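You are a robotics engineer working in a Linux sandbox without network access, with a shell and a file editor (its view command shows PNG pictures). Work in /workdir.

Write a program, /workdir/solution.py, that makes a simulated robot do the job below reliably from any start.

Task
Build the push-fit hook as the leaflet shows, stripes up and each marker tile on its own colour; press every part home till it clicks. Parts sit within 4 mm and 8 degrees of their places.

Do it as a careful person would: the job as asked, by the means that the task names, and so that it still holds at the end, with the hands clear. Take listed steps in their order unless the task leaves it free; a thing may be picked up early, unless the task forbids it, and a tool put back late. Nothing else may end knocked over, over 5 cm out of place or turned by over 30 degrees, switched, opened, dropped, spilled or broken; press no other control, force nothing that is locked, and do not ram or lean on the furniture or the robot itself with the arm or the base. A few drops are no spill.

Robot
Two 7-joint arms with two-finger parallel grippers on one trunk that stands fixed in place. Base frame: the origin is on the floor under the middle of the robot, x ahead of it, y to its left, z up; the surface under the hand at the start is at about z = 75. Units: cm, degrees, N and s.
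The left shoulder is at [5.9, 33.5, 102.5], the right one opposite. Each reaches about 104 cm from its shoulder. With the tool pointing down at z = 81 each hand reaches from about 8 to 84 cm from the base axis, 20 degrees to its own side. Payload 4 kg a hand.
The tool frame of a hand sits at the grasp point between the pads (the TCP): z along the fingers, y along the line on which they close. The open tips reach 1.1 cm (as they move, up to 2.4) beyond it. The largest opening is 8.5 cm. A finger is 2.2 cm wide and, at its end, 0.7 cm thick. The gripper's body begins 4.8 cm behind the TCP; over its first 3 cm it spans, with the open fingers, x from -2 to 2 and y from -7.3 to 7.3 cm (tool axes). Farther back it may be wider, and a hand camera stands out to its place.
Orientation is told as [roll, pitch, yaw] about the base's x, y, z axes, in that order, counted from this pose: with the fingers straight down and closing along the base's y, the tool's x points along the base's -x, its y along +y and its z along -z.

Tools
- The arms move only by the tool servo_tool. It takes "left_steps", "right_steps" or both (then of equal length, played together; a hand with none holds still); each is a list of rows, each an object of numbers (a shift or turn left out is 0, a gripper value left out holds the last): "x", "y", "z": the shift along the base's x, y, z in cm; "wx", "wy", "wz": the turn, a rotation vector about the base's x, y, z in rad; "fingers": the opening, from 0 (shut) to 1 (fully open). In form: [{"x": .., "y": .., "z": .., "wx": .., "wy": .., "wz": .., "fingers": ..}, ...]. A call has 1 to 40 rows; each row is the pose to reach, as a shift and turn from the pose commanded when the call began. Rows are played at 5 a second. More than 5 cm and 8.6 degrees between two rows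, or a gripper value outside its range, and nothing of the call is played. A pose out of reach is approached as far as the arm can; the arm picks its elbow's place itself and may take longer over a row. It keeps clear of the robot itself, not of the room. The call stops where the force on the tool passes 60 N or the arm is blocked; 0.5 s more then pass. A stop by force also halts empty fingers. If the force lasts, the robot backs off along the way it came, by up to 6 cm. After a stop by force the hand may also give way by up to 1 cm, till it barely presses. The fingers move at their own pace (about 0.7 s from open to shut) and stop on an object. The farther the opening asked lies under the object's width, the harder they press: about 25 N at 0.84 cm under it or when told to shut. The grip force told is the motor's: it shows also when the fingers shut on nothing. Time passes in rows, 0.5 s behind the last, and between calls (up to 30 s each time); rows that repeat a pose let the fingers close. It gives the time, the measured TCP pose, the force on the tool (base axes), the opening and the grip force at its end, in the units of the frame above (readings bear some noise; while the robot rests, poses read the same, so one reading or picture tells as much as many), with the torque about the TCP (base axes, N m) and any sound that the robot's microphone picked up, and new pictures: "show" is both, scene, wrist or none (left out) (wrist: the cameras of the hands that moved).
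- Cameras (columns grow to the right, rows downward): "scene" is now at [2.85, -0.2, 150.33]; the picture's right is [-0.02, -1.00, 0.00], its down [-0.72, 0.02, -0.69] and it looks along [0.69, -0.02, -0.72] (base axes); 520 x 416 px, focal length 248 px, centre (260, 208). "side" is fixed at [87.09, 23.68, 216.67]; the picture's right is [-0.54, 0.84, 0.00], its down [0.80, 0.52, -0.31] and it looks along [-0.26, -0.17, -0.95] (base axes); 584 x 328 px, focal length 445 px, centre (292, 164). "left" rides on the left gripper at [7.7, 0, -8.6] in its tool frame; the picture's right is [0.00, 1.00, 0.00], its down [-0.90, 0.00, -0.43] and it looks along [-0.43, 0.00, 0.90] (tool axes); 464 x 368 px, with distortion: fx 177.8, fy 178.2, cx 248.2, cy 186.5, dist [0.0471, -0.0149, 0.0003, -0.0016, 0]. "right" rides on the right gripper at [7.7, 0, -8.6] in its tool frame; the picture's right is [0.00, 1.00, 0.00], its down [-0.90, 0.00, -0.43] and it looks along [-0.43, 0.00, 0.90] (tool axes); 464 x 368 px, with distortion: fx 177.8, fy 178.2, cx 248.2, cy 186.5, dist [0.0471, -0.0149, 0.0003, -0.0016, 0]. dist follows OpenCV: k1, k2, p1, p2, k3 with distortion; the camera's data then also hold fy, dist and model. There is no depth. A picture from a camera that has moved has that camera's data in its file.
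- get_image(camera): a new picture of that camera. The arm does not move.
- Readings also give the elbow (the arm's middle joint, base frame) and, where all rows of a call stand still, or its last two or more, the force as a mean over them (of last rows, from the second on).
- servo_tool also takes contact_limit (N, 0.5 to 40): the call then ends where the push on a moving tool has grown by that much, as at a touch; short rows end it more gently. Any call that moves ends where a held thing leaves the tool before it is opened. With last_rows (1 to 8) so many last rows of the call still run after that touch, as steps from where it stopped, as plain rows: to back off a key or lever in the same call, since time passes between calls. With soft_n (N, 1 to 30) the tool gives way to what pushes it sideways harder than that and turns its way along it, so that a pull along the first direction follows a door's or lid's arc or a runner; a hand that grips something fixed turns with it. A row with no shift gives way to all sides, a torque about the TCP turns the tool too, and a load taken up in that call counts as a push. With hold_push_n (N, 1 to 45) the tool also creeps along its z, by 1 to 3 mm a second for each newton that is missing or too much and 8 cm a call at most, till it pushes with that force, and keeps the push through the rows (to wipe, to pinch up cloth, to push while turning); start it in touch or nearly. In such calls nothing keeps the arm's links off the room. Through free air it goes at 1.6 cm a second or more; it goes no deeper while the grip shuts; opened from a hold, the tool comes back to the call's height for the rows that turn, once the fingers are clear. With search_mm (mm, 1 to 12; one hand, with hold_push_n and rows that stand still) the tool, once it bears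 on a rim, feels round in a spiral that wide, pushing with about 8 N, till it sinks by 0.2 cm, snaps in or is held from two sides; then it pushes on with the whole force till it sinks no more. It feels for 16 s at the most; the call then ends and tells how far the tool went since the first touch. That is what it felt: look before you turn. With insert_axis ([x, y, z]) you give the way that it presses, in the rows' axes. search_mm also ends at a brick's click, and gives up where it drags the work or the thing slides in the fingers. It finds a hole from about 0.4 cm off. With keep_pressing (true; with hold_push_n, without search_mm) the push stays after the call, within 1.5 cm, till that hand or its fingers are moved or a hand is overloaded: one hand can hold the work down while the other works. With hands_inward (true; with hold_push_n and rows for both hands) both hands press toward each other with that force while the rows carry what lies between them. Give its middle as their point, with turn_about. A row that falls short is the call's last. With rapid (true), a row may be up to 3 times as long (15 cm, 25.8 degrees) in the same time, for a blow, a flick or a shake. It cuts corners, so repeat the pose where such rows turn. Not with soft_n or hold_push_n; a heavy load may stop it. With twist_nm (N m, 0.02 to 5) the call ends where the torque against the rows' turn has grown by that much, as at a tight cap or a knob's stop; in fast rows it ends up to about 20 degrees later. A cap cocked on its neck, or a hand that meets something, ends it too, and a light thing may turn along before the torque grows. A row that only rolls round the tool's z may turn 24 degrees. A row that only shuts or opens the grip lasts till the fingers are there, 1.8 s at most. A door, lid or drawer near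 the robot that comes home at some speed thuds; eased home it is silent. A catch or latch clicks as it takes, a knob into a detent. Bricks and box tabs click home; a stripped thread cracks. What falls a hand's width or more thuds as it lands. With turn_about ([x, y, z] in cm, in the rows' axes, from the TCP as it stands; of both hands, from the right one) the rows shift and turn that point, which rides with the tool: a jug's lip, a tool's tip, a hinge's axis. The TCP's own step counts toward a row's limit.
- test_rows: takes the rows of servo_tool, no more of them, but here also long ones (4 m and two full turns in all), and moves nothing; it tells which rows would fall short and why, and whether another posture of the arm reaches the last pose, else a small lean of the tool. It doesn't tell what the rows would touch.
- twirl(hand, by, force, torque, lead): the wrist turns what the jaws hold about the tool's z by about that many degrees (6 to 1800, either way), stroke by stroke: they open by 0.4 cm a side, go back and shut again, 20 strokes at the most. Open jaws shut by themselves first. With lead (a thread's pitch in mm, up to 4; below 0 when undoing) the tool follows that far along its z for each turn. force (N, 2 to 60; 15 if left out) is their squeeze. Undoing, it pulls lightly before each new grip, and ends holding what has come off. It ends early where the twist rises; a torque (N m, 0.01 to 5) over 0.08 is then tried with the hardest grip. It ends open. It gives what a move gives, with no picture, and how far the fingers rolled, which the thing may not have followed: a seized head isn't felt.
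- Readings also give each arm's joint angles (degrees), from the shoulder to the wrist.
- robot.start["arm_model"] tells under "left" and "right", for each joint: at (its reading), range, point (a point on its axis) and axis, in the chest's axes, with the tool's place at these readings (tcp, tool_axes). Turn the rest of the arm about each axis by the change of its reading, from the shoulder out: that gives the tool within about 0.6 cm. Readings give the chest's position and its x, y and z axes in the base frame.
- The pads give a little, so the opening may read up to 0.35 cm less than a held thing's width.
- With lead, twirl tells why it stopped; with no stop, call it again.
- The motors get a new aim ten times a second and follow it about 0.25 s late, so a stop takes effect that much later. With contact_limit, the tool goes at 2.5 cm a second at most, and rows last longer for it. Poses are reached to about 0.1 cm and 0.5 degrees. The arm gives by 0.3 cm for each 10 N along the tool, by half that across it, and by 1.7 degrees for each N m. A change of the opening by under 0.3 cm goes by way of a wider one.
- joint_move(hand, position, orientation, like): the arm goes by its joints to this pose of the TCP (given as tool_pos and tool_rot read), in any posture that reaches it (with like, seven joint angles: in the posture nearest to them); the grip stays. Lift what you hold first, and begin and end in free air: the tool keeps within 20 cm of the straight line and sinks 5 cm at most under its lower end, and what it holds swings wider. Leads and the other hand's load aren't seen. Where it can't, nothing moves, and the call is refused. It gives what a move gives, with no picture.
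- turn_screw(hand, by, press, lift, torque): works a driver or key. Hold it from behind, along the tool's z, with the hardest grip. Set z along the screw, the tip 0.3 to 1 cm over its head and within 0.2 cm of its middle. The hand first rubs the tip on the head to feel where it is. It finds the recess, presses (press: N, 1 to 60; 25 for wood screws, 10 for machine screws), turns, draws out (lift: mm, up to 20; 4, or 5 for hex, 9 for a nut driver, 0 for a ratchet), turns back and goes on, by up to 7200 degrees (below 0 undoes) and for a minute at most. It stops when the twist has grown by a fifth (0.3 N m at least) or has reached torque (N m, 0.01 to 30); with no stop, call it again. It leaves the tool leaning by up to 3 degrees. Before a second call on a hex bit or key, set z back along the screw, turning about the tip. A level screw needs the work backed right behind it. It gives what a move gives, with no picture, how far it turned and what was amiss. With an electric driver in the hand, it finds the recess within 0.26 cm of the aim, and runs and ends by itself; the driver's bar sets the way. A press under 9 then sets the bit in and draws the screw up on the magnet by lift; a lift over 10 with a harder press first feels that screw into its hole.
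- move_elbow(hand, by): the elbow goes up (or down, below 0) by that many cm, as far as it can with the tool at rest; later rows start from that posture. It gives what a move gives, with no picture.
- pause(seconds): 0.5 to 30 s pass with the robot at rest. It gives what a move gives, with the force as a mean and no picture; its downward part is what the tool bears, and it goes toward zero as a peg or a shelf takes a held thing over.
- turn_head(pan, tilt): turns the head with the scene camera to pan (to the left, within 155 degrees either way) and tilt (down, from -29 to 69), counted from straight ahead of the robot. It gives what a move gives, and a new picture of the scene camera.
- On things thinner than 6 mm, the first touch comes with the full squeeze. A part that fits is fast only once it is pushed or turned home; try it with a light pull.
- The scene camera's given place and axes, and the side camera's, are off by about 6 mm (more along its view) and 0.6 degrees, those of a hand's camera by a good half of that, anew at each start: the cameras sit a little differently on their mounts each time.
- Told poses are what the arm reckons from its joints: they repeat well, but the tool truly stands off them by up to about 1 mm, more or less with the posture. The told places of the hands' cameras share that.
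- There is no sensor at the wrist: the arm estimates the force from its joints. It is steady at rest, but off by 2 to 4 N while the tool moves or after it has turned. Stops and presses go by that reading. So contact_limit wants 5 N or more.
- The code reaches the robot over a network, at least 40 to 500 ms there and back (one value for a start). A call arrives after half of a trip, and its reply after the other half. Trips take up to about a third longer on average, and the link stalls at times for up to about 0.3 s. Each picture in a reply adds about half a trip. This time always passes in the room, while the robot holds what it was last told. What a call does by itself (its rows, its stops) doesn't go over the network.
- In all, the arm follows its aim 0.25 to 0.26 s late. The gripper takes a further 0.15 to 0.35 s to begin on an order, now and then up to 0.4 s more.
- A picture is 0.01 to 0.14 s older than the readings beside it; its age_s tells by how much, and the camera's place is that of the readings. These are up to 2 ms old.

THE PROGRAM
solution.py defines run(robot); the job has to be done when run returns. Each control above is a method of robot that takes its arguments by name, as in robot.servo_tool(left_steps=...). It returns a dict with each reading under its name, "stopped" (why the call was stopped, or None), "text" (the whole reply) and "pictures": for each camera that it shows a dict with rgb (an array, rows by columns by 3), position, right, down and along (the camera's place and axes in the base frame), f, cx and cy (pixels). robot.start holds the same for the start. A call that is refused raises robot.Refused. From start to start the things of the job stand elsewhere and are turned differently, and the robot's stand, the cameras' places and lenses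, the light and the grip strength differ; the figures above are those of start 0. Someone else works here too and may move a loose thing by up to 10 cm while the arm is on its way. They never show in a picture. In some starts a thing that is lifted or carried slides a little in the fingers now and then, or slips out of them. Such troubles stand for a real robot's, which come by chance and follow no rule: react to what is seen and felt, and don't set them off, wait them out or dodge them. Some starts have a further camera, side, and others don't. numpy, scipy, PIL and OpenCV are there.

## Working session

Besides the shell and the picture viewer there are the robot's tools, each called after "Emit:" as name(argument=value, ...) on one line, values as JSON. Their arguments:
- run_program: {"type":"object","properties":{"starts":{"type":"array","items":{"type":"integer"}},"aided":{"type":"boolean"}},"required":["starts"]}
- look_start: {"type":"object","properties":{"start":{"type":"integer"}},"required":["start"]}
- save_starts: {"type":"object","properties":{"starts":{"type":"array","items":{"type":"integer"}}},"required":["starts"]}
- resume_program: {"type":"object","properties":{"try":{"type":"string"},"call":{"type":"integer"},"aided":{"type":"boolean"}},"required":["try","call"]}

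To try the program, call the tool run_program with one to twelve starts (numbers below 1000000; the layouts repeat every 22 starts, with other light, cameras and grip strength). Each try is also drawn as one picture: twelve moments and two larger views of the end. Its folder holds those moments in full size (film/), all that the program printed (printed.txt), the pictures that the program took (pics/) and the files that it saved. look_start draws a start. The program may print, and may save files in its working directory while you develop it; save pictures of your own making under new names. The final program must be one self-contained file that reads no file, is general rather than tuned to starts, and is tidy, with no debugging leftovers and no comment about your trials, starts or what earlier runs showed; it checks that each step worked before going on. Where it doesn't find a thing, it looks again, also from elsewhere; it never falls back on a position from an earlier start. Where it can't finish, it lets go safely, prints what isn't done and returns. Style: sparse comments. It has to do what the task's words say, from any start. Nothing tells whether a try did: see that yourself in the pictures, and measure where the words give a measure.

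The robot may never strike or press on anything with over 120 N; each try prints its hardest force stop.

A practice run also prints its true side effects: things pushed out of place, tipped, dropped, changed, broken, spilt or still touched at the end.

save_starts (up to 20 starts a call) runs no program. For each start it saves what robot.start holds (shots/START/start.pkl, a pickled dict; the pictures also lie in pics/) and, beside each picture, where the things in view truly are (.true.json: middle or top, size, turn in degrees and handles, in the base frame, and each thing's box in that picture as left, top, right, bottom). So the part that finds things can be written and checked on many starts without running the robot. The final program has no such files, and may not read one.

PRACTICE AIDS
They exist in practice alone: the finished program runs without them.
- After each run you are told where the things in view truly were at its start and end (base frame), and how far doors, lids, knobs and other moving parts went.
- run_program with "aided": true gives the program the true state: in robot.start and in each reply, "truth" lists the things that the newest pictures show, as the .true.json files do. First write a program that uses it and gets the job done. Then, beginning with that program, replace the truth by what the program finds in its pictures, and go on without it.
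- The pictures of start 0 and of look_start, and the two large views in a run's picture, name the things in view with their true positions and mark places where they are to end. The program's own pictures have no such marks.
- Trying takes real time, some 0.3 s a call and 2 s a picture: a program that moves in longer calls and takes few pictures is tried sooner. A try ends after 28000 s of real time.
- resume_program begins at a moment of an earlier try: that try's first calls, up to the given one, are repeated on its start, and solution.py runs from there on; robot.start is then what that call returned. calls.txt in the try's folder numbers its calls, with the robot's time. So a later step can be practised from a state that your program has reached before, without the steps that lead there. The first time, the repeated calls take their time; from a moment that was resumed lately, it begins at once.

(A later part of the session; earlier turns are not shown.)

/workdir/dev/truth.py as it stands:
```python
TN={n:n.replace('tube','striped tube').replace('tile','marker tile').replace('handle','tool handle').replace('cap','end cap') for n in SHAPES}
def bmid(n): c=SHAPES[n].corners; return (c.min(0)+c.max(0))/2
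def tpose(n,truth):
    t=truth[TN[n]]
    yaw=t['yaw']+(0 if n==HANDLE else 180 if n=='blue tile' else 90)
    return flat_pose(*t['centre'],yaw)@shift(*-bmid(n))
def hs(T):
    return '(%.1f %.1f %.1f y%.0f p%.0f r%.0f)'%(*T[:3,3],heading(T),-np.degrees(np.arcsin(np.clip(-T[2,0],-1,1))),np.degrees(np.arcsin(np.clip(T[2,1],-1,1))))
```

```bash
cd /workdir && cat src/e_arms.py src/f_plan.py
```

```text
# ---------------------------------------------------------------- the arms

UPPER_ARM, FOREARM, HAND_LENGTH = 42.1, 31.4, 31.0
FULL_OPENING = 8.5
TRANSIT = TABLE + 17


def arm_points(hand, T, swivel=25.0):
    """Shoulder, elbow and wrist for one or many hand poses, with the elbow up and swung outward."""
    shoulder = np.array([6.0, 33.2 * SIDE[hand], 102.5])
    wrist = T[..., :3, 3] - HAND_LENGTH * T[..., :3, 2]
    span, along = np.linalg.norm(wrist - shoulder, axis=-1, keepdims=True), unit(wrist - shoulder)
    out = unit(np.cross(Z, along))
    a = np.minimum((span ** 2 + UPPER_ARM ** 2 - FOREARM ** 2) / (2 * span), UPPER_ARM - 0.01)
    s = np.radians(swivel) * SIDE[hand]
    elbow = shoulder + a * along + np.sqrt(UPPER_ARM ** 2 - a * a) * (np.cos(s) * np.cross(along, out) + np.sin(s) * out)
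    return shoulder, elbow, wrist


def posture(hand, T):
    shoulder, elbow, wrist = arm_points(hand, T)
    links = [Z, unit(elbow - shoulder), unit(wrist - elbow), T[..., :3, 2]]
    hinges = [unit(np.cross(a, b)) for a, b in zip(links, links[1:])]
    bends = [np.arccos(np.clip((a * b).sum(-1), -1, 1)) for a, b in zip(links, links[1:])]
    rolls = [np.arctan2((np.cross(a, b) * axis).sum(-1), (a * b).sum(-1)) * SIDE[hand]
             for a, b, axis in zip([Y] + hinges, hinges + [-T[..., :3, 1]], [-Z] + links[1:])]
    return np.degrees([rolls[0], bends[0], rolls[1], bends[1], rolls[2], bends[2], rolls[3]])


def strain(hand, T):
    """A cost that rises toward the arm's limits and is infinite out of reach."""
    q, wrist = abs(posture(hand, T)), arm_points(hand, T)[2]
    room = np.min([q[3] - 18, 138 - q[3], 165 - q[4], 112 - q[5], q[5] - 8, 168 - q[6], 3 * (wrist[..., 0] - 22)], axis=0)
    return np.where(room > 0, 1.5 * ramp(room, 30, 0) ** 2, np.inf)


def arm_line(hand, T):
    joints = [*arm_points(hand, T), T[:3, 3] - 20 * T[:3, 2]]
    return np.vstack([np.linspace(a, b, 8) for a, b in zip(joints, joints[1:])])


def sweep(hand, A, B):
    """Poses on the straight way from A to B, rolling the way round that the wrist allows."""
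    axis = np.cross(A[:3, 2], B[:3, 2])
    lean = unit(axis) * np.arctan2(np.linalg.norm(axis), A[:3, 2] @ B[:3, 2])
    roll = heading(inv(spin(lean) @ A) @ B)
    wrist_turn = SIDE[hand] * (posture(hand, B)[6] - posture(hand, A)[6])
    roll = wrist_turn + wrap(roll - wrist_turn)
    poses = []
    for share in np.linspace(0, 1, 3 + int(max(apart(A, B)[0] / 3.6, np.hypot(roll, np.degrees(np.linalg.norm(lean))) / 7.5))):
        poses.append(spin(share * lean) @ A @ turn(Z, share * roll))
        poses[-1][:3, 3] = A[:3, 3] + share * (B[:3, 3] - A[:3, 3])
    return poses


class Arms:
    def __init__(self, robot):
        self.robot, self.state = robot, dict(robot.start)
        self.mounts = {hand: np.eye(4) for hand in HANDS}
        self.gripping = set()
        self.clicked = False

    def call(self, tool, **arguments):
        try:
            reply = getattr(self.robot, tool)(**arguments)
        except self.robot.Refused as refusal:
            raise Setback(f"{tool} was refused: {refusal}") from refusal
        self.state.update(reply)
        self.clicked |= any(word in str(reply.get("heard")) for word in ("snap", "click"))
        return reply

    def pose(self, hand):
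        T = shift(*self.state[hand + "_tool_pos"])
        T[:3, :3] = Rotation.from_euler("xyz", self.state[hand + "_tool_rot"], degrees=True).as_matrix()
        return T @ TOOL_DOWN

    def width(self, hand):
        return float(np.clip(self.state[hand + "_gripper_width"], 0, FULL_OPENING))

    def look(self, hand):
        picture = self.call("get_image", camera=hand)["pictures"][hand]
        return View(picture, self.mounts[hand], [s for h in HANDS for s in hand_solids(self.pose(h), self.width(h))])

    def follow(self, paths, speed=20.0, opening=None, **options):
        """Moves each hand through its poses; False if the motion was stopped."""
        tracks = {}
        for hand, poses in paths.items():
            tracks[hand] = []
            for A, B in zip([self.pose(hand)] + poses, poses):
                distance, angle = apart(A, B)
                count = 1 + int(max(5 * distance / speed, angle / 8.2))
                tracks[hand] += [blend(A, B, (k + 1) / count) for k in range(count)]
        length = max(map(len, tracks.values())) + 1
        for rows in np.array_split(np.arange(length), 1 + length // 41):
            steps = {}
            for hand, track in tracks.items():
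                start, fingers = self.pose(hand), {} if opening is None else {"fingers": min(opening / FULL_OPENING, 1.0)}
                moves = [np.r_[T[:3, 3] - start[:3, 3], rotvec_between(start, T)]
                         for T in (track[min(k, len(track) - 1)] for k in rows)]
                steps[hand + "_steps"] = [dict(zip(("x", "y", "z", "wx", "wy", "wz"), m.tolist()), **fingers) for m in moves]
            if self.call("servo_tool", **steps, **options)["stopped"]:
                return False
        return True

    def move(self, hand, *poses, **options):
        self.follow({hand: list(poses)}, **options)
        distance, angle = apart(self.pose(hand), poses[-1])
        if distance > 0.6 or angle > 3:
            raise Setback(f"the {hand} hand stopped {distance:.1f} cm and {angle:.0f} degrees short of its goal")

    def feel(self, hand, goal, force, speed=2.5):
        """Moves until a touch; gives the way that is left."""
        self.follow({hand: [goal]}, speed, contact_limit=force)
        return apart(self.pose(hand), goal)[0]

    def settle(self, hand, goal):
        """Moves slowly, and again while a remainder is left."""
        for _ in range(3):
            distance, angle = apart(self.pose(hand), goal)
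            if distance > 0.04 or angle > 0.4:
                self.move(hand, goal, speed=6)

    def open(self, hand, width):
        self.call("servo_tool", **{hand + "_steps": [{"fingers": min(width / FULL_OPENING, 1.0)}] * 2})
        self.gripping.discard(hand)

    def grip(self, hand, width):
        self.call("servo_tool", **{hand + "_steps": [{"fingers": 0.0}] * 2})
        self.gripping.add(hand)
        self.check_grip(hand, width)

    def check_grip(self, hand, width):
        if abs(self.width(hand) - width) > 0.45:
            raise Setback(f"the {hand} fingers are {self.width(hand):.1f} cm apart instead of {width:.1f}")

    def rise(self, hand):
        if self.pose(hand)[2, 3] < TRANSIT - 1:
            self.follow({hand: [at_height(self.pose(hand), TRANSIT)]})

    def swing(self, hand, T):
        """Crosses free air by the joints, which also restores the arm's posture."""
        self.rise(hand)
        angles = Rotation.from_matrix((T @ TOOL_DOWN)[:3, :3]).as_euler("xyz", degrees=True)
        try:
            self.call("joint_move", hand=hand, position=T[:3, 3].tolist(), orientation=angles.tolist(),
                      like=posture(hand, T).tolist())
        except Setback:
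            self.move(hand, *sweep(hand, self.pose(hand), T))

    def detour(self, hand, T):
        """The largest turn of a joint that it takes to reach one or many poses."""
        return abs(posture(hand, T).T - self.state[hand + "_joint angles"]).max(-1)

    def rest(self, hand):
        poses = np.array([hand_pose((44, 46 * SIDE[hand], TRANSIT), yaw) for yaw in range(0, 360, 20)])
        self.swing(hand, poses[(self.detour(hand, poses) + 20 * strain(hand, poses)).argmin()])

    def make_way(self, hand, *goals):
        """Sends the other arm to rest if it is free and near this one's way."""
        other, poses = OTHER[hand], [self.pose(hand), *goals]
        mine = np.vstack([[*arm_line(hand, T), T[:3, 3]] for A, B in zip(poses, goals) for T in sweep(hand, A, B)])
        theirs = np.vstack([arm_line(other, self.pose(other)), self.pose(other)[:3, 3]])
        if other not in self.gripping and cKDTree(mine[:, :2]).query(theirs[:, :2])[0].min() < 24:
            self.rest(other)

    def travel(self, hand, goal, opening=None):
        """Takes an empty hand to a pose above the things on the table."""
        self.make_way(hand, goal)
        here, other = self.pose(hand), OTHER[hand]
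        if apart(here, goal)[0] < 12 and self.detour(hand, goal) < 35:
            level = max(here[2, 3], goal[2, 3])
            self.move(hand, at_height(here, level), at_height(goal, level), goal, opening=opening)
            return
        above = at_height(goal, max(goal[2, 3], TRANSIT))
        if other in self.gripping:
            above = shift(*4 * unit(goal[:2, 3] - self.pose(other)[:2, 3])) @ above
        self.swing(hand, within_reach(hand, above))
        self.move(hand, goal, opening=opening)


def within_reach(hand, T):
    shoulder, _, wrist = arm_points(hand, T)
    excess = np.linalg.norm(wrist - shoulder) - (UPPER_ARM + FOREARM - 1.0)
    return shift(*max(excess, 0) * 1.2 * unit(shoulder[:2] - wrist[:2])) @ T

# ---------------------------------------------------------------- planning grasps

HOVER = 5.0
RUN_UP = PLUG + 0.8
PLAY = 0.8  # the gap between an opened finger and the part


def hand_planes(width, play):
    return np.array([planes for planes, _ in hand_solids(np.eye(4), width, play)])


def hand_points(width, play=0.0):
    """Points along the edges of a hand's solids."""
    return np.vstack([np.linspace(corners[i], corners[i ^ bit], 2 + int(np.linalg.norm(corners[i] - corners[i ^ bit]) / 1.5))
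                      for _, corners in hand_solids(np.eye(4), width, play) for i in (0, 3, 5, 6) for bit in (1, 2, 4)])


OPEN_HAND = hand_points(FULL_OPENING)


def clearance(planes, T, points):
    planes = planes @ inv(T)
    return (planes[..., :3] @ points.T + planes[..., 3:]).max(1).min(initial=9.0)


def closeness(gaps, least, ample):
    """A cost that rises as a gap narrows and is infinite under the least."""
    return np.where(gaps < least, np.inf, ramp(gaps, ample, least))


class Grasps:
    """All the hand poses, in a shape's frame, that pinch it without touching it elsewhere."""

    def __init__(self, shape):
        entries, points = [], shape.points
        angles, plays = (range(0, 360, 15), (PLAY, 0.35)) if len(shape.attitudes) > 1 else (range(120, 241, 15), (PLAY,))
        for frame, width, cost in shape.pinches:
            planes = hand_planes(width + 0.4, PLAY - 0.2)
            near = points[np.linalg.norm(points - frame[:3, 3], axis=1) < 11][::2]
            for angle, flip, depth in itertools.product(angles, (0, 180), (1.05, 0.75, 0.45, 0.15)):
                T = frame @ turn(Y, angle) @ turn(Z, flip) @ shift(z=depth - finger_reach(width))
                if clearance(planes, T, near) > 0.12:
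                    entries += [(T, frame[:3, 3], width, play, cost + 2.5 * (1.05 - depth) ** 2 + 4 * (PLAY - play))
                                for play in plays]
        self.poses, self.centres, self.widths, self.plays, self.costs = map(np.array, zip(*entries))


class ArmModel:
    """A hand and its arm, for keeping two of them apart."""

    def __init__(self, hand, T, width):
        self.pose, self.planes = T, hand_planes(width, PLAY)
        self.points, self.line = apply(T, hand_points(width, PLAY)), arm_line(hand, T)
        self.tree = cKDTree(self.line)

    def gap_to(self, other, offset=np.zeros(3)):
        return min(clearance(other.planes, other.pose, self.points + offset),
                   clearance(self.planes, self.pose, other.points - offset),
                   other.tree.query(self.line + offset)[0].min() - 10,
                   other.tree.query(self.points[::3] + offset)[0].min() - 5,
                   self.tree.query(other.points[::3] - offset)[0].min() - 5)


def staged(name):
    return PLACES[name] @ shift(-RUN_UP)


def working_zone(names):
    """Points of the table, in the handle's frame, that fingers and parts cover while these parts are joined."""
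    zone = []
    for name in names:
        low, high = SHAPES[name].corners.min(0), SHAPES[name].corners.max(0)
        if name not in TILES:
            xs, ys = np.linspace(low[0] - RUN_UP, 0, 6), np.linspace(low[1] - 2.4, high[1] + 2.4, 4)
            zone += [apply(PLACES[name], np.array([x, y, 0])) for x in xs for y in ys]
    return np.reshape(zone, (-1, 3))


def on_grid(values, points):
    cells = (points[..., :2] - GRID[0, 0, :2]) / CELL
    return ndimage.map_coordinates(values, np.moveaxis(cells, -1, 0), order=1)
```

```bash
cd /workdir && cat src/g_scene.py src/h_look.py
```

```text
# ---------------------------------------------------------------- what is known of the table

class Scene:
    """Where things are. The handle stands for the whole work: joined parts become part of its shape."""

    def __init__(self):
        self.shapes, self.poses = copy.deepcopy(SHAPES), {}
        self.trays, self.leaflet, self.room = [], None, None
        self.grasp_cache = {}
        self.marker_read = dict.fromkeys(SHAPES, False)

    def merge(self, name):
        self.shapes[HANDLE].attach(self.shapes.pop(name), PLACES[name]).attitudes = [np.eye(4)]
        self.poses.pop(name, None)
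        self.grasp_cache.pop(HANDLE, None)

    def grasps(self, name):
        if name not in self.grasp_cache:
            self.grasp_cache[name] = Grasps(self.shapes[name])
        return self.grasp_cache[name]

    def middle(self, name):
        return apply(self.poses[name], self.shapes[name].middle)

    def solids(self, *without):
        return [s for name, T in self.poses.items() if name not in without for s in self.shapes[name].solids_at(T)]

    def obstacles(self, *without):
        points = [apply(T, self.shapes[name].points) for name, T in self.poses.items() if name not in without]
        points += [apply(T, TRAY_RIM) for T in self.trays]
        points += [apply(T, TRAY_RINGS) for T in sorted(self.trays, key=lambda T: T[1, 3])[:1]]
        return np.vstack(points + [np.zeros((1, 3))])

    def gap_to_leaflet(self, points):
        if self.leaflet is None:
            return np.full(points.shape[:-1], 99.0)
        foot, half_width = self.leaflet
        local = apply(inv(foot @ turn(Y, LEAFLET_LEAN)), points)
        return np.maximum(-local[..., 0], abs(local[..., 1]) - half_width)

    def search_area(self):
        return (np.hypot(GRID[..., 0] - 6, abs(GRID[..., 1]) - 33) < 84) & (self.gap_to_leaflet(GRID) > 0.5)

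    def map_room(self, views):
        """For each cell of the table, its distance from what has to stay where it is."""
        free = cv2.morphologyEx(bare_table(views), cv2.MORPH_CLOSE, disc(1.5)) > 0.5
        parts = np.vstack([apply(T, self.shapes[name].points) for name, T in self.poses.items()])
        free |= cKDTree(parts[:, :2]).query(GRID[..., :2], distance_upper_bound=4)[0] < 3.5
        for tray in self.trays:
            free &= outside(TRAY.solids_at(tray)[0][0], GRID + 0.6 * Z) > 0
        self.room = ndimage.distance_transform_edt(free & (self.gap_to_leaflet(GRID) > 2.5), CELL) - CELL / 2

    def grasp_costs(self, name, T, wanted=True):
        """For each hand, how awkward each grasp is with the part at that pose."""
        grasps = self.grasps(name)
        hands = T @ grasps.poses
        tilt, roll = np.degrees([np.arccos(np.clip(-hands[:, 2, 2], -1, 1)), np.arcsin(np.clip(hands[:, 2, 1], -1, 1))])
        costs = np.full((2, len(hands)), np.inf)
        obstacles = self.obstacles(name)
        for width, play in set(zip(grasps.widths, grasps.plays)):
            some = np.flatnonzero((tilt < 65) & (abs(roll) < 40) & (grasps.widths == width) & (grasps.plays == play) & wanted)
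            corners = np.vstack([corners for _, corners in hand_solids(np.eye(4), width, play)])
            corners = corners @ hands[some, :3, :3].transpose(0, 2, 1) + hands[some, None, :3, 3]
            cost = grasps.costs[some] + (tilt[some] / 40) ** 2 + (roll[some] / 20) ** 2
            cost += 2 * closeness(self.gap_to_leaflet(corners).min(1), 1.5, 5)
            floor = floor_at(apply(T, self.shapes[name].middle), self.trays)
            cost[corners[..., 2].min(1) < floor + 0.25] = np.inf
            cost += closeness(corners[:, -40:, 2].min(1) - floor, 1.2, 3)
            reach = np.array([np.maximum(strain(hand, hands[some]), strain(hand, shift(z=HOVER) @ hands[some])) for hand in HANDS])
            planes = hand_planes(width - 0.6, play + 0.3)
            for k in np.flatnonzero(np.isfinite(cost + reach.min(0))):
                near = obstacles[((obstacles > corners[k].min(0) - 1) & (obstacles < corners[k].max(0) + 1)).all(1)]
                cost[k] += closeness(clearance(planes, hands[some[k]], near), 0.15, 0.9)
            costs[:, some] = cost + reach
        return costs

    def carry_costs(self, name, T):
        grasps = self.grasps(name)
        lever = np.linalg.norm(grasps.centres - self.shapes[name].balance_point, axis=1)
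        wrists = np.array([posture(hand, T @ grasps.poses)[6] for hand in HANDS])
        return self.grasp_costs(name, T, lever < lever.min() + 5) + 0.3 * (lever - lever.min()), wrists

    def spare_spot(self, name, keep_free, near):
        """A roomy place for a part, off the given points and not far from another."""
        taken = np.vstack([self.obstacles(name), keep_free])
        room = np.minimum(self.room, cKDTree(taken[:, :2]).query(GRID[..., :2], distance_upper_bound=12)[0])
        size = np.ptp(self.shapes[name].corners, axis=0).max() / 2
        merit = np.minimum(room, size + 5) - 0.12 * np.linalg.norm(GRID[..., :2] - near[:2], axis=-1)
        return GRID[np.unravel_index(merit.argmax(), merit.shape)]

    def plan_carry(self, name, goals, keep_free, detour):
        """The first move (hand, grasp, pose of the part) on the cheapest way to one of the goals."""
        shape, poses = self.shapes[name], [self.poses[name], *goals]
        nodes = [self.carry_costs(name, T) for T in poses]
        nodes[0][0][:] += [detour(hand, poses[0] @ self.grasps(name).poses) / 400 for hand in HANDS]

        def edge(a, b):
            return nodes[a][0] + nodes[b][0] + ((nodes[a][1] - nodes[b][1]) / 150) ** 2 + 4

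        remaining = np.r_[np.inf, np.zeros(len(goals))]
        if min(edge(0, b).min() for b in range(1, len(poses))) > 14:
            spot = self.spare_spot(name, keep_free, np.array([48.0, 0.0]))
            if shape.marker is None:
                ways = shape.attitudes[:5]
            else:
                ways = [np.eye(4)] + [turn(X, angle) @ turn(Z, yaw) for angle in (48, 90) for yaw in range(0, 360, 90)]
            stops = [resting_pose(shape, turn(Z, yaw) @ way, spot) for way in ways for yaw in range(0, 360, 45)]
            poses += stops
            nodes += [self.carry_costs(name, T) for T in stops]
            edges = np.array([[edge(a, b).min() for b in range(len(poses))] for a in range(len(poses))])
            remaining = np.r_[remaining, np.full(len(stops), np.inf)]
            for _ in range(3):
                remaining = np.minimum(remaining, (edges + remaining).min(1))
        total, b = min((edge(0, b).min() + remaining[b], b) for b in range(1, len(poses)))
        if not np.isfinite(total):
            raise Setback(f"no hand can move the {name} from where it lies")
        h, k = np.unravel_index(edge(0, b).argmin(), nodes[0][0].shape)
        return HANDS[h], k, poses[b]

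    def plan_join(self, name, margin, detour):
        """Hand and grasp for holding the work, and for pushing the part."""
        work = self.poses[HANDLE]
        seat = work @ PLACES[name]
        options = []
        for body, T in ((HANDLE, work), (name, seat)):
            offsets = apply(inv(seat) @ T, self.grasps(body).centres)
            costs = self.grasp_costs(body, T, (abs(offsets[:, 1]) < 12) & (offsets[:, 0] < 24)
                                     & (self.grasps(body).costs < 1.7))
            costs += 0.03 * abs(offsets[:, 0]) + 0.4 * np.maximum(abs(offsets[:, 1]) - 1.2, 0)
            if body == name:
                costs = np.maximum(costs, self.grasp_costs(name, work @ staged(name)))
            options.append(costs + [detour(hand, T @ self.grasps(body).poses) / 600 for hand in HANDS])
        totals = np.array([options[0][h][:, None] + options[1][1 - h] for h in range(2)])
        pairs = np.argwhere(np.isfinite(totals))
        models, back = {}, -RUN_UP * seat[:3, 0]
        for h, i, k in pairs[np.argsort(totals[tuple(pairs.T)])]:
            holder, pusher = HANDS[h], HANDS[1 - h]
            for hand, body, T, index in ((holder, HANDLE, work, i), (pusher, name, seat, k)):
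                if (hand, body, index) not in models:
                    grasps = self.grasps(body)
                    models[hand, body, index] = ArmModel(hand, T @ grasps.poses[index], grasps.widths[index])
            holding, pushing = models[holder, HANDLE, i], models[pusher, name, k]
            if holding.tree.query(pushing.line)[0].min() > 10 + margin and all(
                    pushing.gap_to(holding, offset) > margin
                    for offset in (seat[:3, 0], back, back + HOVER * Z, back + 2 * HOVER * Z)):
                return holder, i, pusher, k
        raise Setback(f"the hands find no room to join the {name}")

    def has_room(self, site, names):
        return on_grid(self.room, apply(site, working_zone(names))).min(initial=9.0) > 0.3

    def plan_site(self, built, to_come):
        """Where the work should lie so that as many of the coming parts as possible can be joined there."""
        spots = GRID[::2, ::2].reshape(-1, 3)
        spots = spots[on_grid(self.room, spots) > 3]
        loose = [self.middle(name) for name in self.poses if name != HANDLE]
        gaps = cKDTree(np.reshape(loose + [np.zeros(3)], (-1, 3))[:, :2]).query(GRID[..., :2])[0]
        for count in range(len(to_come), 0, -1):
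            zone, sites = working_zone(built + to_come[:count]), []
            for yaw in range(60, 121, 5):
                points = apply(turn(Z, yaw), zone) + spots[:, None]
                middle = apply(turn(Z, yaw), working_zone(CHAIN).mean(0)) + spots
                cost = 3 * closeness(on_grid(self.room, points).min(1), 0.7, 2.5) + ((yaw - 90) / 25) ** 2
                cost += (((middle[:, :2] - [53, -3]) / [8, 10]) ** 2).sum(1) + (on_grid(gaps, points).min(1) < 4)
                sites.append((cost.min(), flat_pose(*spots[cost.argmin(), :2], TABLE + HALF, yaw)))
            cost, site = min(sites, key=lambda entry: entry[0])
            if np.isfinite(cost):
                return site
        raise Setback("there is no room on the table for the hook")

# ---------------------------------------------------------------- looking

SURVEY = [(48, 24, 0, -12), (48, 12, 0, -12), (52, 14, 90, 0), (52, 42, 90, 0)]  # x, y, yaw, pitch of the left hand
WIDER_SURVEY = [(56, 60, 110, 0), (36, 56, 130, 0), (38, 30, 160, 0), (52, 14, 160, 0)]


def nearest_views(views, point, count=3):
    seeing = [view for view in views if view.sees(point[None])[0]]
    return sorted(seeing, key=lambda view: np.linalg.norm(view.pose[:3, 3] - point))[:count]


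class Eyes:
    """Keeps the scene up to date with the hands' cameras."""

    def __init__(self, arms, scene):
        self.arms, self.scene = arms, scene
        self.calibrated = False

    def tour(self, stations):
        views = []
        for station in stations:
            self.arms.follow({hand: sweep(hand, self.arms.pose(hand), T)[1:] for hand, T in station.items()}, opening=FULL_OPENING)
            views += [self.arms.look(hand) for hand in station]
        return views

    def survey(self, doubted, wide):
        scene = self.scene
        stations = [{hand: hand_pose((x, y * SIDE[hand], TABLE + 27), yaw * SIDE[hand], pitch) for hand in HANDS}
                    for x, y, yaw, pitch in SURVEY + WIDER_SURVEY * wide]
        for hand in sorted(HANDS, key=lambda hand: self.arms.pose(hand)[1, 3] * -SIDE[hand]):
            self.arms.travel(hand, stations[0][hand])
        views, first = self.tour(stations), not self.calibrated
        scene.leaflet = find_leaflet(views) or scene.leaflet
        closer = self.calibrate(views) if first else []
        trays = [refine(TRAY, T, views + closer, scene.solids())[1] for T in find_trays(views + closer)]
        scene.trays = [T if abs(heading(T)) < 90 else T @ turn(Z, 180) for T in trays]
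        self.find_all(views + closer, None if first else doubted, SURE_FIT if first else 1.0)
        scene.map_room(views)

    def calibrate(self, overview):
        """Corrects each camera's mount from three looks at the coloured parts in the tray on its side."""
        scene, trays = self.scene, sorted(find_trays(overview), key=lambda T: -T[1, 3])
        if len(trays) < 2:
            raise Setback("the trays were not found")
        views = self.tour([{hand: within_reach(hand, shift(*tray[:2, 3], TABLE + z) @ turn(Y, -8) @ hand_pose((0, 0, 0), yaw * SIDE[hand], pitch))
                            for hand, tray in zip(HANDS, trays)} for yaw, z, pitch in ((90, 17, 0), (180, 13, 15), (35, 12, -10))])
        for name, shape in scene.shapes.items():
            if shape.colour in HUES and shape.marker is None:
                upright = copy.copy(shape)
                upright.attitudes = shape.attitudes[:1]
                quality, T = best_of(sightings(upright, views[:2], scene.search_area(), trays, scene.solids(name), 1))
                if quality > 0.7 * GOOD_FIT:
                    scene.poses[name] = T
        for hand, tray in zip(HANDS, trays):
            names = [name for name, T in scene.poses.items() if apart(T, tray)[0] < 22]
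            bodies = [(scene.shapes[name], scene.poses[name], RESTING, scene.solids(name)) for name in names]
            own = [view for view in overview + views if view.mount is self.arms.mounts[hand]]
            poses, support = fit(bodies, own, np.geomspace(12, 1.5, 24), calibrate=True)
            note("calibrated", hand, support, self.arms.mounts[hand][:3, 3])  # dev
            if (support > 0.5).sum() < 2:
                self.arms.mounts[hand][:] = np.eye(4)
                raise Setback(f"the {hand} camera could not be calibrated")
            scene.poses.update(zip(names, poses))
        self.calibrated = True
        return views

    def find_all(self, views, doubted, trusted):
        """Refits the known parts and seeks the others; a find of less than the trusted quality gets a closer look."""
        scene, last_seen = self.scene, {}
        for name in list(scene.poses):
            last_seen[name] = scene.middle(name)
            quality, T = refine(scene.shapes[name], scene.poses.pop(name), nearest_views(views, last_seen[name]), scene.solids())
            if quality > 0.48 and name != doubted:
                scene.poses[name] = T
        for name in sorted(scene.shapes, key=lambda name: (name not in last_seen, scene.shapes[name].colour not in HUES)):
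            shape = scene.shapes[name]
            if name in scene.poses or name in last_seen and self.inspect(name, last_seen[name], SURE_FIT - 0.1):
                continue
            for quality, T in sightings(shape, views, scene.search_area(), scene.trays, scene.solids())[:3]:
                note("sighting", name, quality, T, check=(name, T))  # dev
                if quality > trusted:
                    scene.poses[name] = T
                if quality > trusted or self.inspect(name, apply(T, shape.middle)):
                    break

    def inspect(self, name, around, least=GOOD_FIT):
        """Finds a part near a point from three close looks."""
        scene, shape, options = self.scene, self.scene.shapes[name], []
        for hand, yaw, pitch in itertools.product(HANDS, range(0, 360, 30), (0, 15, 30)):
            middle = flat_pose(*around[:2], np.clip(2 * around[2] - TABLE + 4, TABLE + 11, TABLE + 16), yaw)
            poses = np.array([middle @ hand_pose((x, y, 0), 0, pitch) for x, y in ((0, -5), (0, 5), (9 - pitch / 3, 0))])
            gap = min(scene.gap_to_leaflet(apply(T, OPEN_HAND)).min() for T in poses)
            cost = strain(hand, poses).max() + closeness(gap, 2, 6) + pitch / 20 + self.arms.detour(hand, poses[0]) / 200
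            options.append((cost, hand, poses))
        cost, hand, poses = min(options, key=lambda option: option[0])
        if not np.isfinite(cost):
            return False
        self.arms.travel(hand, poses[0], FULL_OPENING)
        views = [self.arms.look(hand)] + self.tour([{hand: T} for T in poses[1:]])
        quality, T = find_closely(shape, views, around, scene.trays, scene.solids(name))
        note("inspected", name, quality, T, check=(name, T))  # dev
        if quality < least:
            return False
        if name in (TIP, CAP):
            T = read_button(shape, T, views)
        turned = None if shape.marker is None else read_marker(shape, T, views, scene.solids(name))
        scene.poses[name], scene.marker_read[name] = T if turned is None else turned, turned is not None
        return True

    def track(self, name, views):
        """Refits a resting part to close pictures; True if it has hardly moved."""
        scene, before = self.scene, self.scene.poses[name]
        quality, T = refine(scene.shapes[name], before, views, scene.solids(name))
        note("tracked", name, quality, np.array(apart(before, T)), check=(name, T))  # dev
        if quality < GOOD_FIT:
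            raise Setback(f"the {name} is not where it was")
        scene.poses[name] = T
        distance, angle = apart(before, T)
        return distance < 0.6 and angle < 6

    def in_hand(self, hand, name, held, view):
        """The pose of a carried part in the hand's frame, allowing for a slide between the pads."""
        shape, at = self.scene.shapes[name], self.arms.pose(hand)
        shape = with_marker_cells(shape) if self.scene.marker_read[name] else shape
        prior = freedom((0.5, 0.3, 0.5), (0.3, 3, 0.3), at)
        slides = [0 * Z] + [way * step for way in (at[:3, 2], -Z) for step in np.arange(0.35, 2.2, 0.35)]
        fits = [refine(shape, shift(*slide) @ at @ held, [view], (), prior, SPANS[2:]) for slide in slides]
        quality, T = best_of([(fits[0][0] + 0.03, fits[0][1])] + fits)
        note("in hand", name, np.array([fits[0][0], quality]), (inv(at) @ T)[:3, 3] - held[:3, 3], np.degrees(rotvec_between(held, inv(at) @ T))[1], check=(name, T))  # dev
        if quality < 0.8 * GOOD_FIT:
            raise Setback(f"the {name} has turned in the fingers")
        return inv(at) @ T
```

```bash
cd /workdir && cat src/i_job.py; cat dev/build.py dev/ed.py dev/util.py
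```

```text
# ---------------------------------------------------------------- the job

ATTEMPTS = 8


class Job:
    def __init__(self, robot):
        self.arms, self.scene = Arms(robot), Scene()
        self.eyes = Eyes(self.arms, self.scene)
        self.built, self.to_come = [HANDLE], list(SHAPES)[1:]
        self.site = None
        self.held = {}  # for a gripping hand, the part and its pose in the hand's frame

    def build(self):
        setbacks, surveyed = 0, False
        while self.to_come:
            name = self.to_come[0]
            try:
                if not surveyed:
                    self.eyes.survey(name, wide=setbacks > 1)
                    surveyed = True
                self.add(name, setbacks)
            except Setback as setback:
                print(f"{name}: {setback}")
                note("SETBACK", name, str(setback))  # dev
                setbacks, surveyed = setbacks + 1, False
                self.let_go()
            if self.arms.clicked:
                self.scene.merge(name)
                self.built.append(self.to_come.pop(0))
                setbacks, self.arms.clicked = 0, False
            if setbacks == ATTEMPTS:
                return

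    def add(self, name, setbacks):
        scene = self.scene
        note("=====", name)  # dev
        for needed in (HANDLE, name):
            if needed not in scene.poses:
                raise Setback(f"the {needed} was not found")
        if not self.is_entered(name):
            self.lay_out_work(name)
            if name in TILES:
                self.read_tile(name)
                self.bring(name, [scene.poses[HANDLE] @ PLACES[name]], self.insert_tile)
            else:
                self.bring(name, [scene.poses[HANDLE] @ staged(name)], self.set_down)
        if name not in TILES:
            self.join(name, 1.7 + 0.2 * min(setbacks, 4))
        elif not self.arms.clicked:
            self.press_tile(name)

    def is_entered(self, name):
        """Whether a part lies on the way into its place."""
        offset = inv(self.scene.poses[HANDLE] @ PLACES[name]) @ self.scene.poses[name]
        x, y, z = offset[:3, 3]
        if name in TILES:
            return np.hypot(x, y) < 0.5 and z < PEG - 0.4 and abs(heading(offset)) < 6 and tilt_of(offset) < 15
        return -RUN_UP - 0.8 < x < 0.4 and np.hypot(y, z) < 0.8 and apart(offset, np.eye(4))[1] < 10

    def lay_out_work(self, name):
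        """Sees that the work lies where the part can be joined, with no loose part in the way."""
        scene, work = self.scene, self.scene.poses[HANDLE]
        in_place = self.site is not None and apart(work, self.site)[0] < 3 and apart(work, self.site)[1] < 8
        if in_place and scene.has_room(work, [name]):
            self.clear(apply(work, working_zone(self.built + [name])), name)
            return
        self.site = scene.plan_site(self.built, self.to_come)
        note("site", self.site)  # dev
        self.clear(self.zone, None)
        self.bring(HANDLE, [self.site], self.set_down)

    @property
    def zone(self):
        return apply(self.site, working_zone(SHAPES))

    def clear(self, zone, spared):
        scene = self.scene
        for name in [name for name in scene.poses if name not in (HANDLE, spared)]:
            corners = apply(scene.poses[name], scene.shapes[name].corners)
            if floor_at(scene.middle(name), scene.trays) == TABLE and cKDTree(zone[:, :2]).query(corners[:, :2])[0].min() < 1.5:
                self.examine(name)
                self.stand_aside(name)

    def stand_aside(self, name):
        spot = self.scene.spare_spot(name, self.zone, self.scene.middle(name))
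        self.bring(name, [resting_pose(SHAPES[name], turn(Z, yaw), spot) for yaw in range(0, 360, 30)], self.set_down)

    def examine(self, name):
        if not self.eyes.inspect(name, self.scene.middle(name)):
            raise Setback(f"the {name} is not where it was")

    def read_tile(self, name):
        for _ in range(3):
            self.examine(name)
            if self.scene.marker_read[name]:
                return
            self.stand_aside(name)
        raise Setback(f"the marker of the {name} cannot be read")

    def bring(self, name, goals, finish):
        """Takes a part to one of the goals, if need be by way of the table to turn it or change hands."""
        scene = self.scene
        for _ in range(6):
            hand, grasp, target = scene.plan_carry(name, goals, self.zone, self.arms.detour)
            note("carry", name, hand, scene.poses[name] @ scene.grasps(name).poses[grasp], target @ scene.grasps(name).poses[grasp])  # dev
            self.arms.make_way(hand, *(T @ scene.grasps(name).poses[grasp] for T in (scene.poses[name], target)))
            if self.eyes.track(name, [self.hover(hand, name, grasp)]):
                self.take(hand, name, grasp)
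                self.carry(hand, target)
                if not any(target is goal for goal in goals):
                    self.set_down(hand, target)
                elif finish(hand, target):
                    return
        raise Setback(f"the {name} does not get to its place")

    def hover(self, hand, name, grasp):
        """Brings the opened hand over a grasp and takes a picture."""
        grasps = self.scene.grasps(name)
        above = shift(z=HOVER) @ self.scene.poses[name] @ grasps.poses[grasp]
        self.arms.travel(hand, above, grasps.widths[grasp] + 2 * grasps.plays[grasp])
        return self.arms.look(hand)

    def take(self, hand, name, grasp):
        arms, grasps = self.arms, self.scene.grasps(name)
        goal = self.scene.poses[name] @ grasps.poses[grasp]
        arms.follow({hand: [shift(z=HOVER - 1.5) @ goal, goal]}, contact_limit=8)
        if apart(arms.pose(hand), goal)[0] > 0.3:
            raise Setback(f"the {hand} hand met something on its way down to the {name}")
        arms.grip(hand, grasps.widths[grasp])
        self.held[hand] = name, inv(grasps.poses[grasp])

    def carry(self, hand, target):
        """Lifts the held part clear of what lies on its way and stops over the target."""
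        arms, scene, width, (name, held) = self.arms, self.scene, self.arms.width(hand), self.held[hand]
        path = sweep(hand, arms.pose(hand), target @ inv(held))
        body = np.vstack([apply(held, scene.shapes[name].corners), hand_points(width)[::3]])
        swept, obstacles = np.vstack([apply(T, body)[:, :2] for T in path]), scene.obstacles(name)
        level = obstacles[cKDTree(swept).query(obstacles[:, :2])[0] < 3, 2].max(initial=TABLE + 1) + 2.4
        if abs(apply(held, scene.shapes[name].balance_point)[0]) > 1.2:  # held off its middle, it could swing down
            level += min(np.ptp(scene.shapes[name].corners[:, 0]) - 2.5, 6)
        path = [shift(z=max(level - apply(T, body)[:, 2].min(), 2.0)) @ T for T in path]
        arms.move(hand, path[0], speed=8)
        arms.check_grip(hand, width)
        arms.move(hand, *path[1:])
        arms.check_grip(hand, width)

    def look_in_hand(self, hand):
        view = self.arms.look(hand)
        self.held[hand] = self.held[hand][0], self.eyes.in_hand(hand, *self.held[hand], view)
        return view

    def set_down(self, hand, target):
        """Lowers the held part to the table and lets go; True if it then lies at the target."""
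        self.look_in_hand(hand)
        arms, scene, width, (name, held) = self.arms, self.scene, self.arms.width(hand), self.held[hand]
        goal, tipped = target @ inv(held), max(tilt_of(scene.poses[name]), tilt_of(target)) > 10
        arms.move(hand, at_height(goal, max(arms.pose(hand)[2, 3], goal[2, 3] + 1)))
        left = arms.feel(hand, shift(z=-0.15) @ goal, 7)
        note("set down", left)  # dev
        arms.check_grip(hand, width)
        self.release(hand)
        scene.poses[name] = target
        if left > 0.7 or tipped:
            self.examine(name)
        distance, angle = apart(scene.poses[name], target)
        return distance < 0.7 and angle < 8

    def release(self, *hands):
        arms = self.arms
        for hand in hands:
            if hand in self.held:
                name, held = self.held.pop(hand)
                self.scene.poses[name] = arms.pose(hand) @ held
            arms.open(hand, arms.width(hand) + 2 * PLAY)
        if HANDLE in self.scene.poses:
            work = self.scene.poses[HANDLE]
            if tilt_of(work) < 10:
                self.scene.poses[HANDLE] = flat_pose(*work[:2, 3], TABLE + HALF, heading(work))
        arms.follow({hand: [shift(z=HOVER) @ arms.pose(hand)] for hand in hands}, speed=10)

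    def let_go(self):
        """Puts what is carried down at a spare spot, opens the hands and raises them."""
        arms, scene = self.arms, self.scene
        for hand, (name, held) in self.held.items():
            corners = apply(arms.pose(hand) @ held, scene.shapes[name].corners)
            if arms.width(hand) > 0.5 and corners[:, 2].min() > TABLE + 0.9:
                spot = scene.spare_spot(name, self.zone, corners.mean(0))
                down = shift(*spot[:2] - corners.mean(0)[:2], TABLE - corners[:, 2].min()) @ arms.pose(hand)
                with contextlib.suppress(Setback):
                    arms.make_way(hand, down)
                    arms.move(hand, at_height(arms.pose(hand), TABLE + 13), at_height(down, TABLE + 13))
                arms.feel(hand, at_height(arms.pose(hand), down[2, 3]), 7)
        if arms.gripping:
            self.release(*arms.gripping)
        for hand in sorted(HANDS, key=lambda hand: -arms.pose(hand)[2, 3]):
            arms.rise(hand)

    def join(self, name, margin):
        """One hand holds the work while the other slides the part's plug in until it clicks."""
        arms, scene = self.arms, self.scene
        holder, hold, pusher, push = scene.plan_join(name, margin, arms.detour)
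        note("join", holder, scene.poses[HANDLE] @ scene.grasps(HANDLE).poses[hold], scene.poses[name] @ scene.grasps(name).poses[push])  # dev
        views = [self.hover(holder, HANDLE, hold)]
        if not self.eyes.track(HANDLE, views):
            raise Setback("the work has moved")
        self.take(holder, HANDLE, hold)
        views.append(self.hover(pusher, name, push))
        self.eyes.track(name, views[1:])
        self.eyes.track(HANDLE, views)
        if not self.is_entered(name):
            raise Setback(f"the {name} has moved")
        self.take(pusher, name, push)
        T = arms.pose(pusher) @ self.held[pusher][1]
        T = flat_pose(*T[:2, 3], TABLE + HALF, heading(T))
        quality, seen = refine(SHAPES[name], T, [arms.look(pusher)], scene.solids(name), GRIPPED, SPANS[3:])
        note("gripped", quality, (inv(T) @ seen)[:3, 3], check=(name, seen))  # dev
        held = inv(arms.pose(pusher)) @ (seen if quality > GOOD_FIT else T)
        self.held = {pusher: (name, held), holder: (HANDLE, inv(arms.pose(holder)) @ scene.poses[HANDLE])}
        seat = scene.poses[HANDLE] @ PLACES[name]

        def gap():
            return -(inv(arms.pose(holder) @ self.held[holder][1] @ PLACES[name]) @ arms.pose(pusher) @ held)[0, 3]

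        def advance(distance, **options):
            arms.follow({pusher: [shift(*distance * seat[:3, 0]) @ arms.pose(pusher)]}, 2.5, **options)
            note("advance", distance, gap(), arms.clicked, *(np.dot(arms.state[h + "_wrist_force"], seat[:3, 0]) for h in (pusher, holder)))  # dev

        for sideways, up in ((0, 0), (0.15, 0), (-0.15, 0), (0, 0.12), (0.3, 0), (-0.3, 0)):
            if gap() > PLUG - 0.7:
                arms.move(pusher, seat @ shift(-PLUG - 0.4, sideways, up) @ inv(held), speed=3)
                advance(PLUG - 0.2, contact_limit=9)
        if gap() > PLUG - 0.7:
            raise Setback("the plug does not enter the socket")
        overshoot = -gap()
        for stroke in (gap() + 1.0, 0.7, 0.7, 0.7, 0.7):
            if not arms.clicked:
                advance(stroke)
                overshoot += stroke
        advance(-max(overshoot - 0.3, 0))
        if not arms.clicked:
            advance(gap() - RUN_UP, contact_limit=5)
            raise Setback("the joint did not click home")
        self.release(pusher, holder)

    def aim_tile(self, hand, target):
        """The hand's pose with the held tile seated, from one picture of the tile and its boss."""
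        arms, scene, (name, held) = self.arms, self.scene, self.held[hand]
        if not scene.marker_read[name]:
            raise Setback("it is not known which way the marker is turned")
        goal = target @ inv(held)
        arms.move(hand, shift(*-1.2 * goal[:2, 0], PEG + 2.0) @ goal)
        view, host = self.look_in_hand(hand), TILES[name][0]
        scene.poses[name] = arms.pose(hand) @ self.held[hand][1]
        self.eyes.track(HANDLE, [view])
        around = [s for part in self.built if part != host for s in SHAPES[part].solids_at(scene.poses[HANDLE] @ PLACES[part])]
        _, T = refine(SHAPES[host], scene.poses[HANDLE] @ PLACES[host], [view], around + scene.solids(HANDLE), GRIPPED, SPANS[4:])
        note("host", _, (T - scene.poses[HANDLE] @ PLACES[host])[:3, 3] @ goal[:3, :3])  # dev
        return T @ inv(PLACES[host]) @ PLACES[name] @ inv(self.held[hand][1])

    def insert_tile(self, hand, target):
        arms, width = self.arms, self.arms.width(hand)

        def height():
            note("peg", (arms.pose(hand) - goal)[:3, 3] @ goal[:3, :3], arms.clicked, np.array(arms.state[hand + "_wrist_force"]))  # dev
            return arms.pose(hand)[2, 3] - goal[2, 3]

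        for _ in range(3):
            goal = self.aim_tile(hand, target)
            arms.settle(hand, shift(z=PEG + 0.4) @ goal)
            arms.feel(hand, shift(z=PEG - 0.6) @ goal, 6, 1.0)
            if height() > PEG - 0.45:
                arms.call("servo_tool", **{hand + "_steps": [{}] * 5}, hold_push_n=10, search_mm=4, insert_axis=[0, 0, -1])
                note("search", arms.state["text"].split("\n")[-2:])  # dev
            arms.check_grip(hand, width)
            if arms.clicked or height() < PEG - 0.55:
                break
            arms.move(hand, shift(z=1.0) @ arms.pose(hand), speed=5)
        else:
            raise Setback("the peg does not enter its hole")
        for stroke in (height() + 0.3, 0.3):
            if not arms.clicked:
                arms.feel(hand, shift(z=-stroke) @ arms.pose(hand), 15, 1.5)
        height()  # dev
        self.release(hand)
        return True

    def press_tile(self, name):
        """Presses a tile that stands in its hole with the closed fingertips."""
        arms, top, options = self.arms, (self.scene.poses[HANDLE] @ PLACES[name])[:3, 3] + 0.6 * Z, []
        for hand, yaw, pitch in itertools.product(HANDS, range(0, 360, 30), (0, 15)):
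            T = hand_pose(top, yaw, pitch) @ shift(z=-finger_reach(0))
            gap = self.scene.gap_to_leaflet(apply(T, OPEN_HAND)).min()
            options.append((strain(hand, T) + closeness(gap, 2, 6) + pitch / 5 + arms.detour(hand, T) / 200, hand, T))
        _, hand, T = min(options, key=lambda option: option[0])
        arms.travel(hand, shift(z=3) @ T, 0.3)
        for force in (12, 25):
            if not arms.clicked:
                arms.feel(hand, shift(z=-1.0) @ T, force, 1.5)
        arms.follow({hand: [shift(z=HOVER) @ T]}, 10)
        arms.open(hand, 5.0)
        if not arms.clicked:
            raise Setback("the tile did not click home")


def run(robot):
    robot = Spy(robot)  # dev
    job = Job(robot)
    robot.job = job  # dev
    with contextlib.suppress(Setback):
        job.build()
        job.let_go()
        for hand in HANDS:
            job.arms.rest(hand)
    if job.to_come:
        print("Not fitted:", ", ".join(job.to_come))
    robot.finish()  # dev
import glob,sys,re
src='\n'.join(open(f).read() for f in sorted(glob.glob('/workdir/src/*.py')))
if sys.argv[1]=='final': src=''.join(l for l in src.splitlines(True) if not l.rstrip().endswith('# dev'))
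else:
    src+=open('/workdir/dev/truth.py').read()+open('/workdir/dev/spy.py').read()+'\n'+'\n'.join(sys.argv[2:])+'\n'
open('/workdir/solution.py','w').write(src); compile(src,'s','exec'); print(len(src.splitlines()),'lines')
def sub(f,*pairs):
    import glob
    f=glob.glob('/workdir/src/%s_*.py'%f)[0]; s=open(f).read()
    for a,b in zip(pairs[::2],pairs[1::2]):
        if isinstance(a,tuple):
            i=s.index(a[0]); j=s.index(a[1],i) if a[1] else len(s); s=s[:i]+b+s[j:]
        else:
            assert a in s,(f,a); s=s.replace(a,b)
    open(f,'w').write(s)
import sys,glob,pickle,time
sys.path.insert(0,'/workdir/dev')
from mont import mont
for f in sorted(glob.glob('/workdir/src/*.py')): exec(compile(open(f).read(),f,'exec'))
np.set_printoptions(suppress=True,precision=2,linewidth=200)
exec(open('/workdir/dev/truth.py').read())
def hpose(r,h):
    T=shift(*r[h+'_tool_pos']); T[:3,:3]=Rotation.from_euler('xyz',r[h+'_tool_rot'],degrees=True).as_matrix(); return T@TOOL_DOWN
def mkviews(log,mounts=None):
    mounts=mounts or {h:np.eye(4) for h in HANDS}; V=[]
    for l in log:
        r=l['read']
        v=View(l['pic'],mounts[l['cam']],[s for h in HANDS for s in hand_solids(hpose(r,h),r[h+'_gripper_width'])]); v.cam=l['cam']; v.tag=l['tag']; V.append(v)
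    return V,mounts
def others(P,n): return [s for m in P if m!=n for s in SHAPES[m].solids_at(P[m])]
def draw(v,items,s=3,crop=None):
    I=cv2.resize(np.clip(v.rgb*200,0,255).astype(np.uint8),None,fx=s,fy=s,interpolation=cv2.INTER_CUBIC)
    for shape,T,o in items:
        p,t,w=visible_edges(v,shape,T,o)
        for (x,y),ww in zip((v.project(apply(T,p))+.5)*s-.5,w): cv2.circle(I,(int(round(x)),int(round(y))),1 if s>2 else 0,(0,255,0) if ww>.5 else (255,0,255),-1)
    if crop is not None:
        c=((v.project(crop[0])+.5)*s).astype(int); r=crop[1]
        I=cv2.getRectSubPix(I,(2*r,2*r),(float(c[0]),float(c[1])))
    return I
def note(*a,**k): pass
class Log:
    def __init__(s,run):
        s.__dict__.update(pickle.load(open('/workdir/runs/%s/log.pkl'%run,'rb')))
    def view(s,n):
        p=s.pics[n]; r=p['read']
        v=View(dict(p['pic'],rgb=cv2.imdecode(p['png'],1)),s.mounts[p['cam']],[x for h in HANDS for x in hand_solids(hpose(r,h),min(8.5,max(0,r[h+'_gripper_width'])))])
        v.cam=p['cam']; v.hand=hpose(r,p['cam']); v.truth=p['truth']; v.poses=p['poses']; v.built=p['built']; return v
    def scene(s,n):
        S=Scene(); p=s.pics[n]
        for b in p['built'][1:]: S.merge(b)
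        S.poses=dict(p['poses']); S.trays=s.trays; S.leaflet=s.leaflet; S.room=s.room; return S
```

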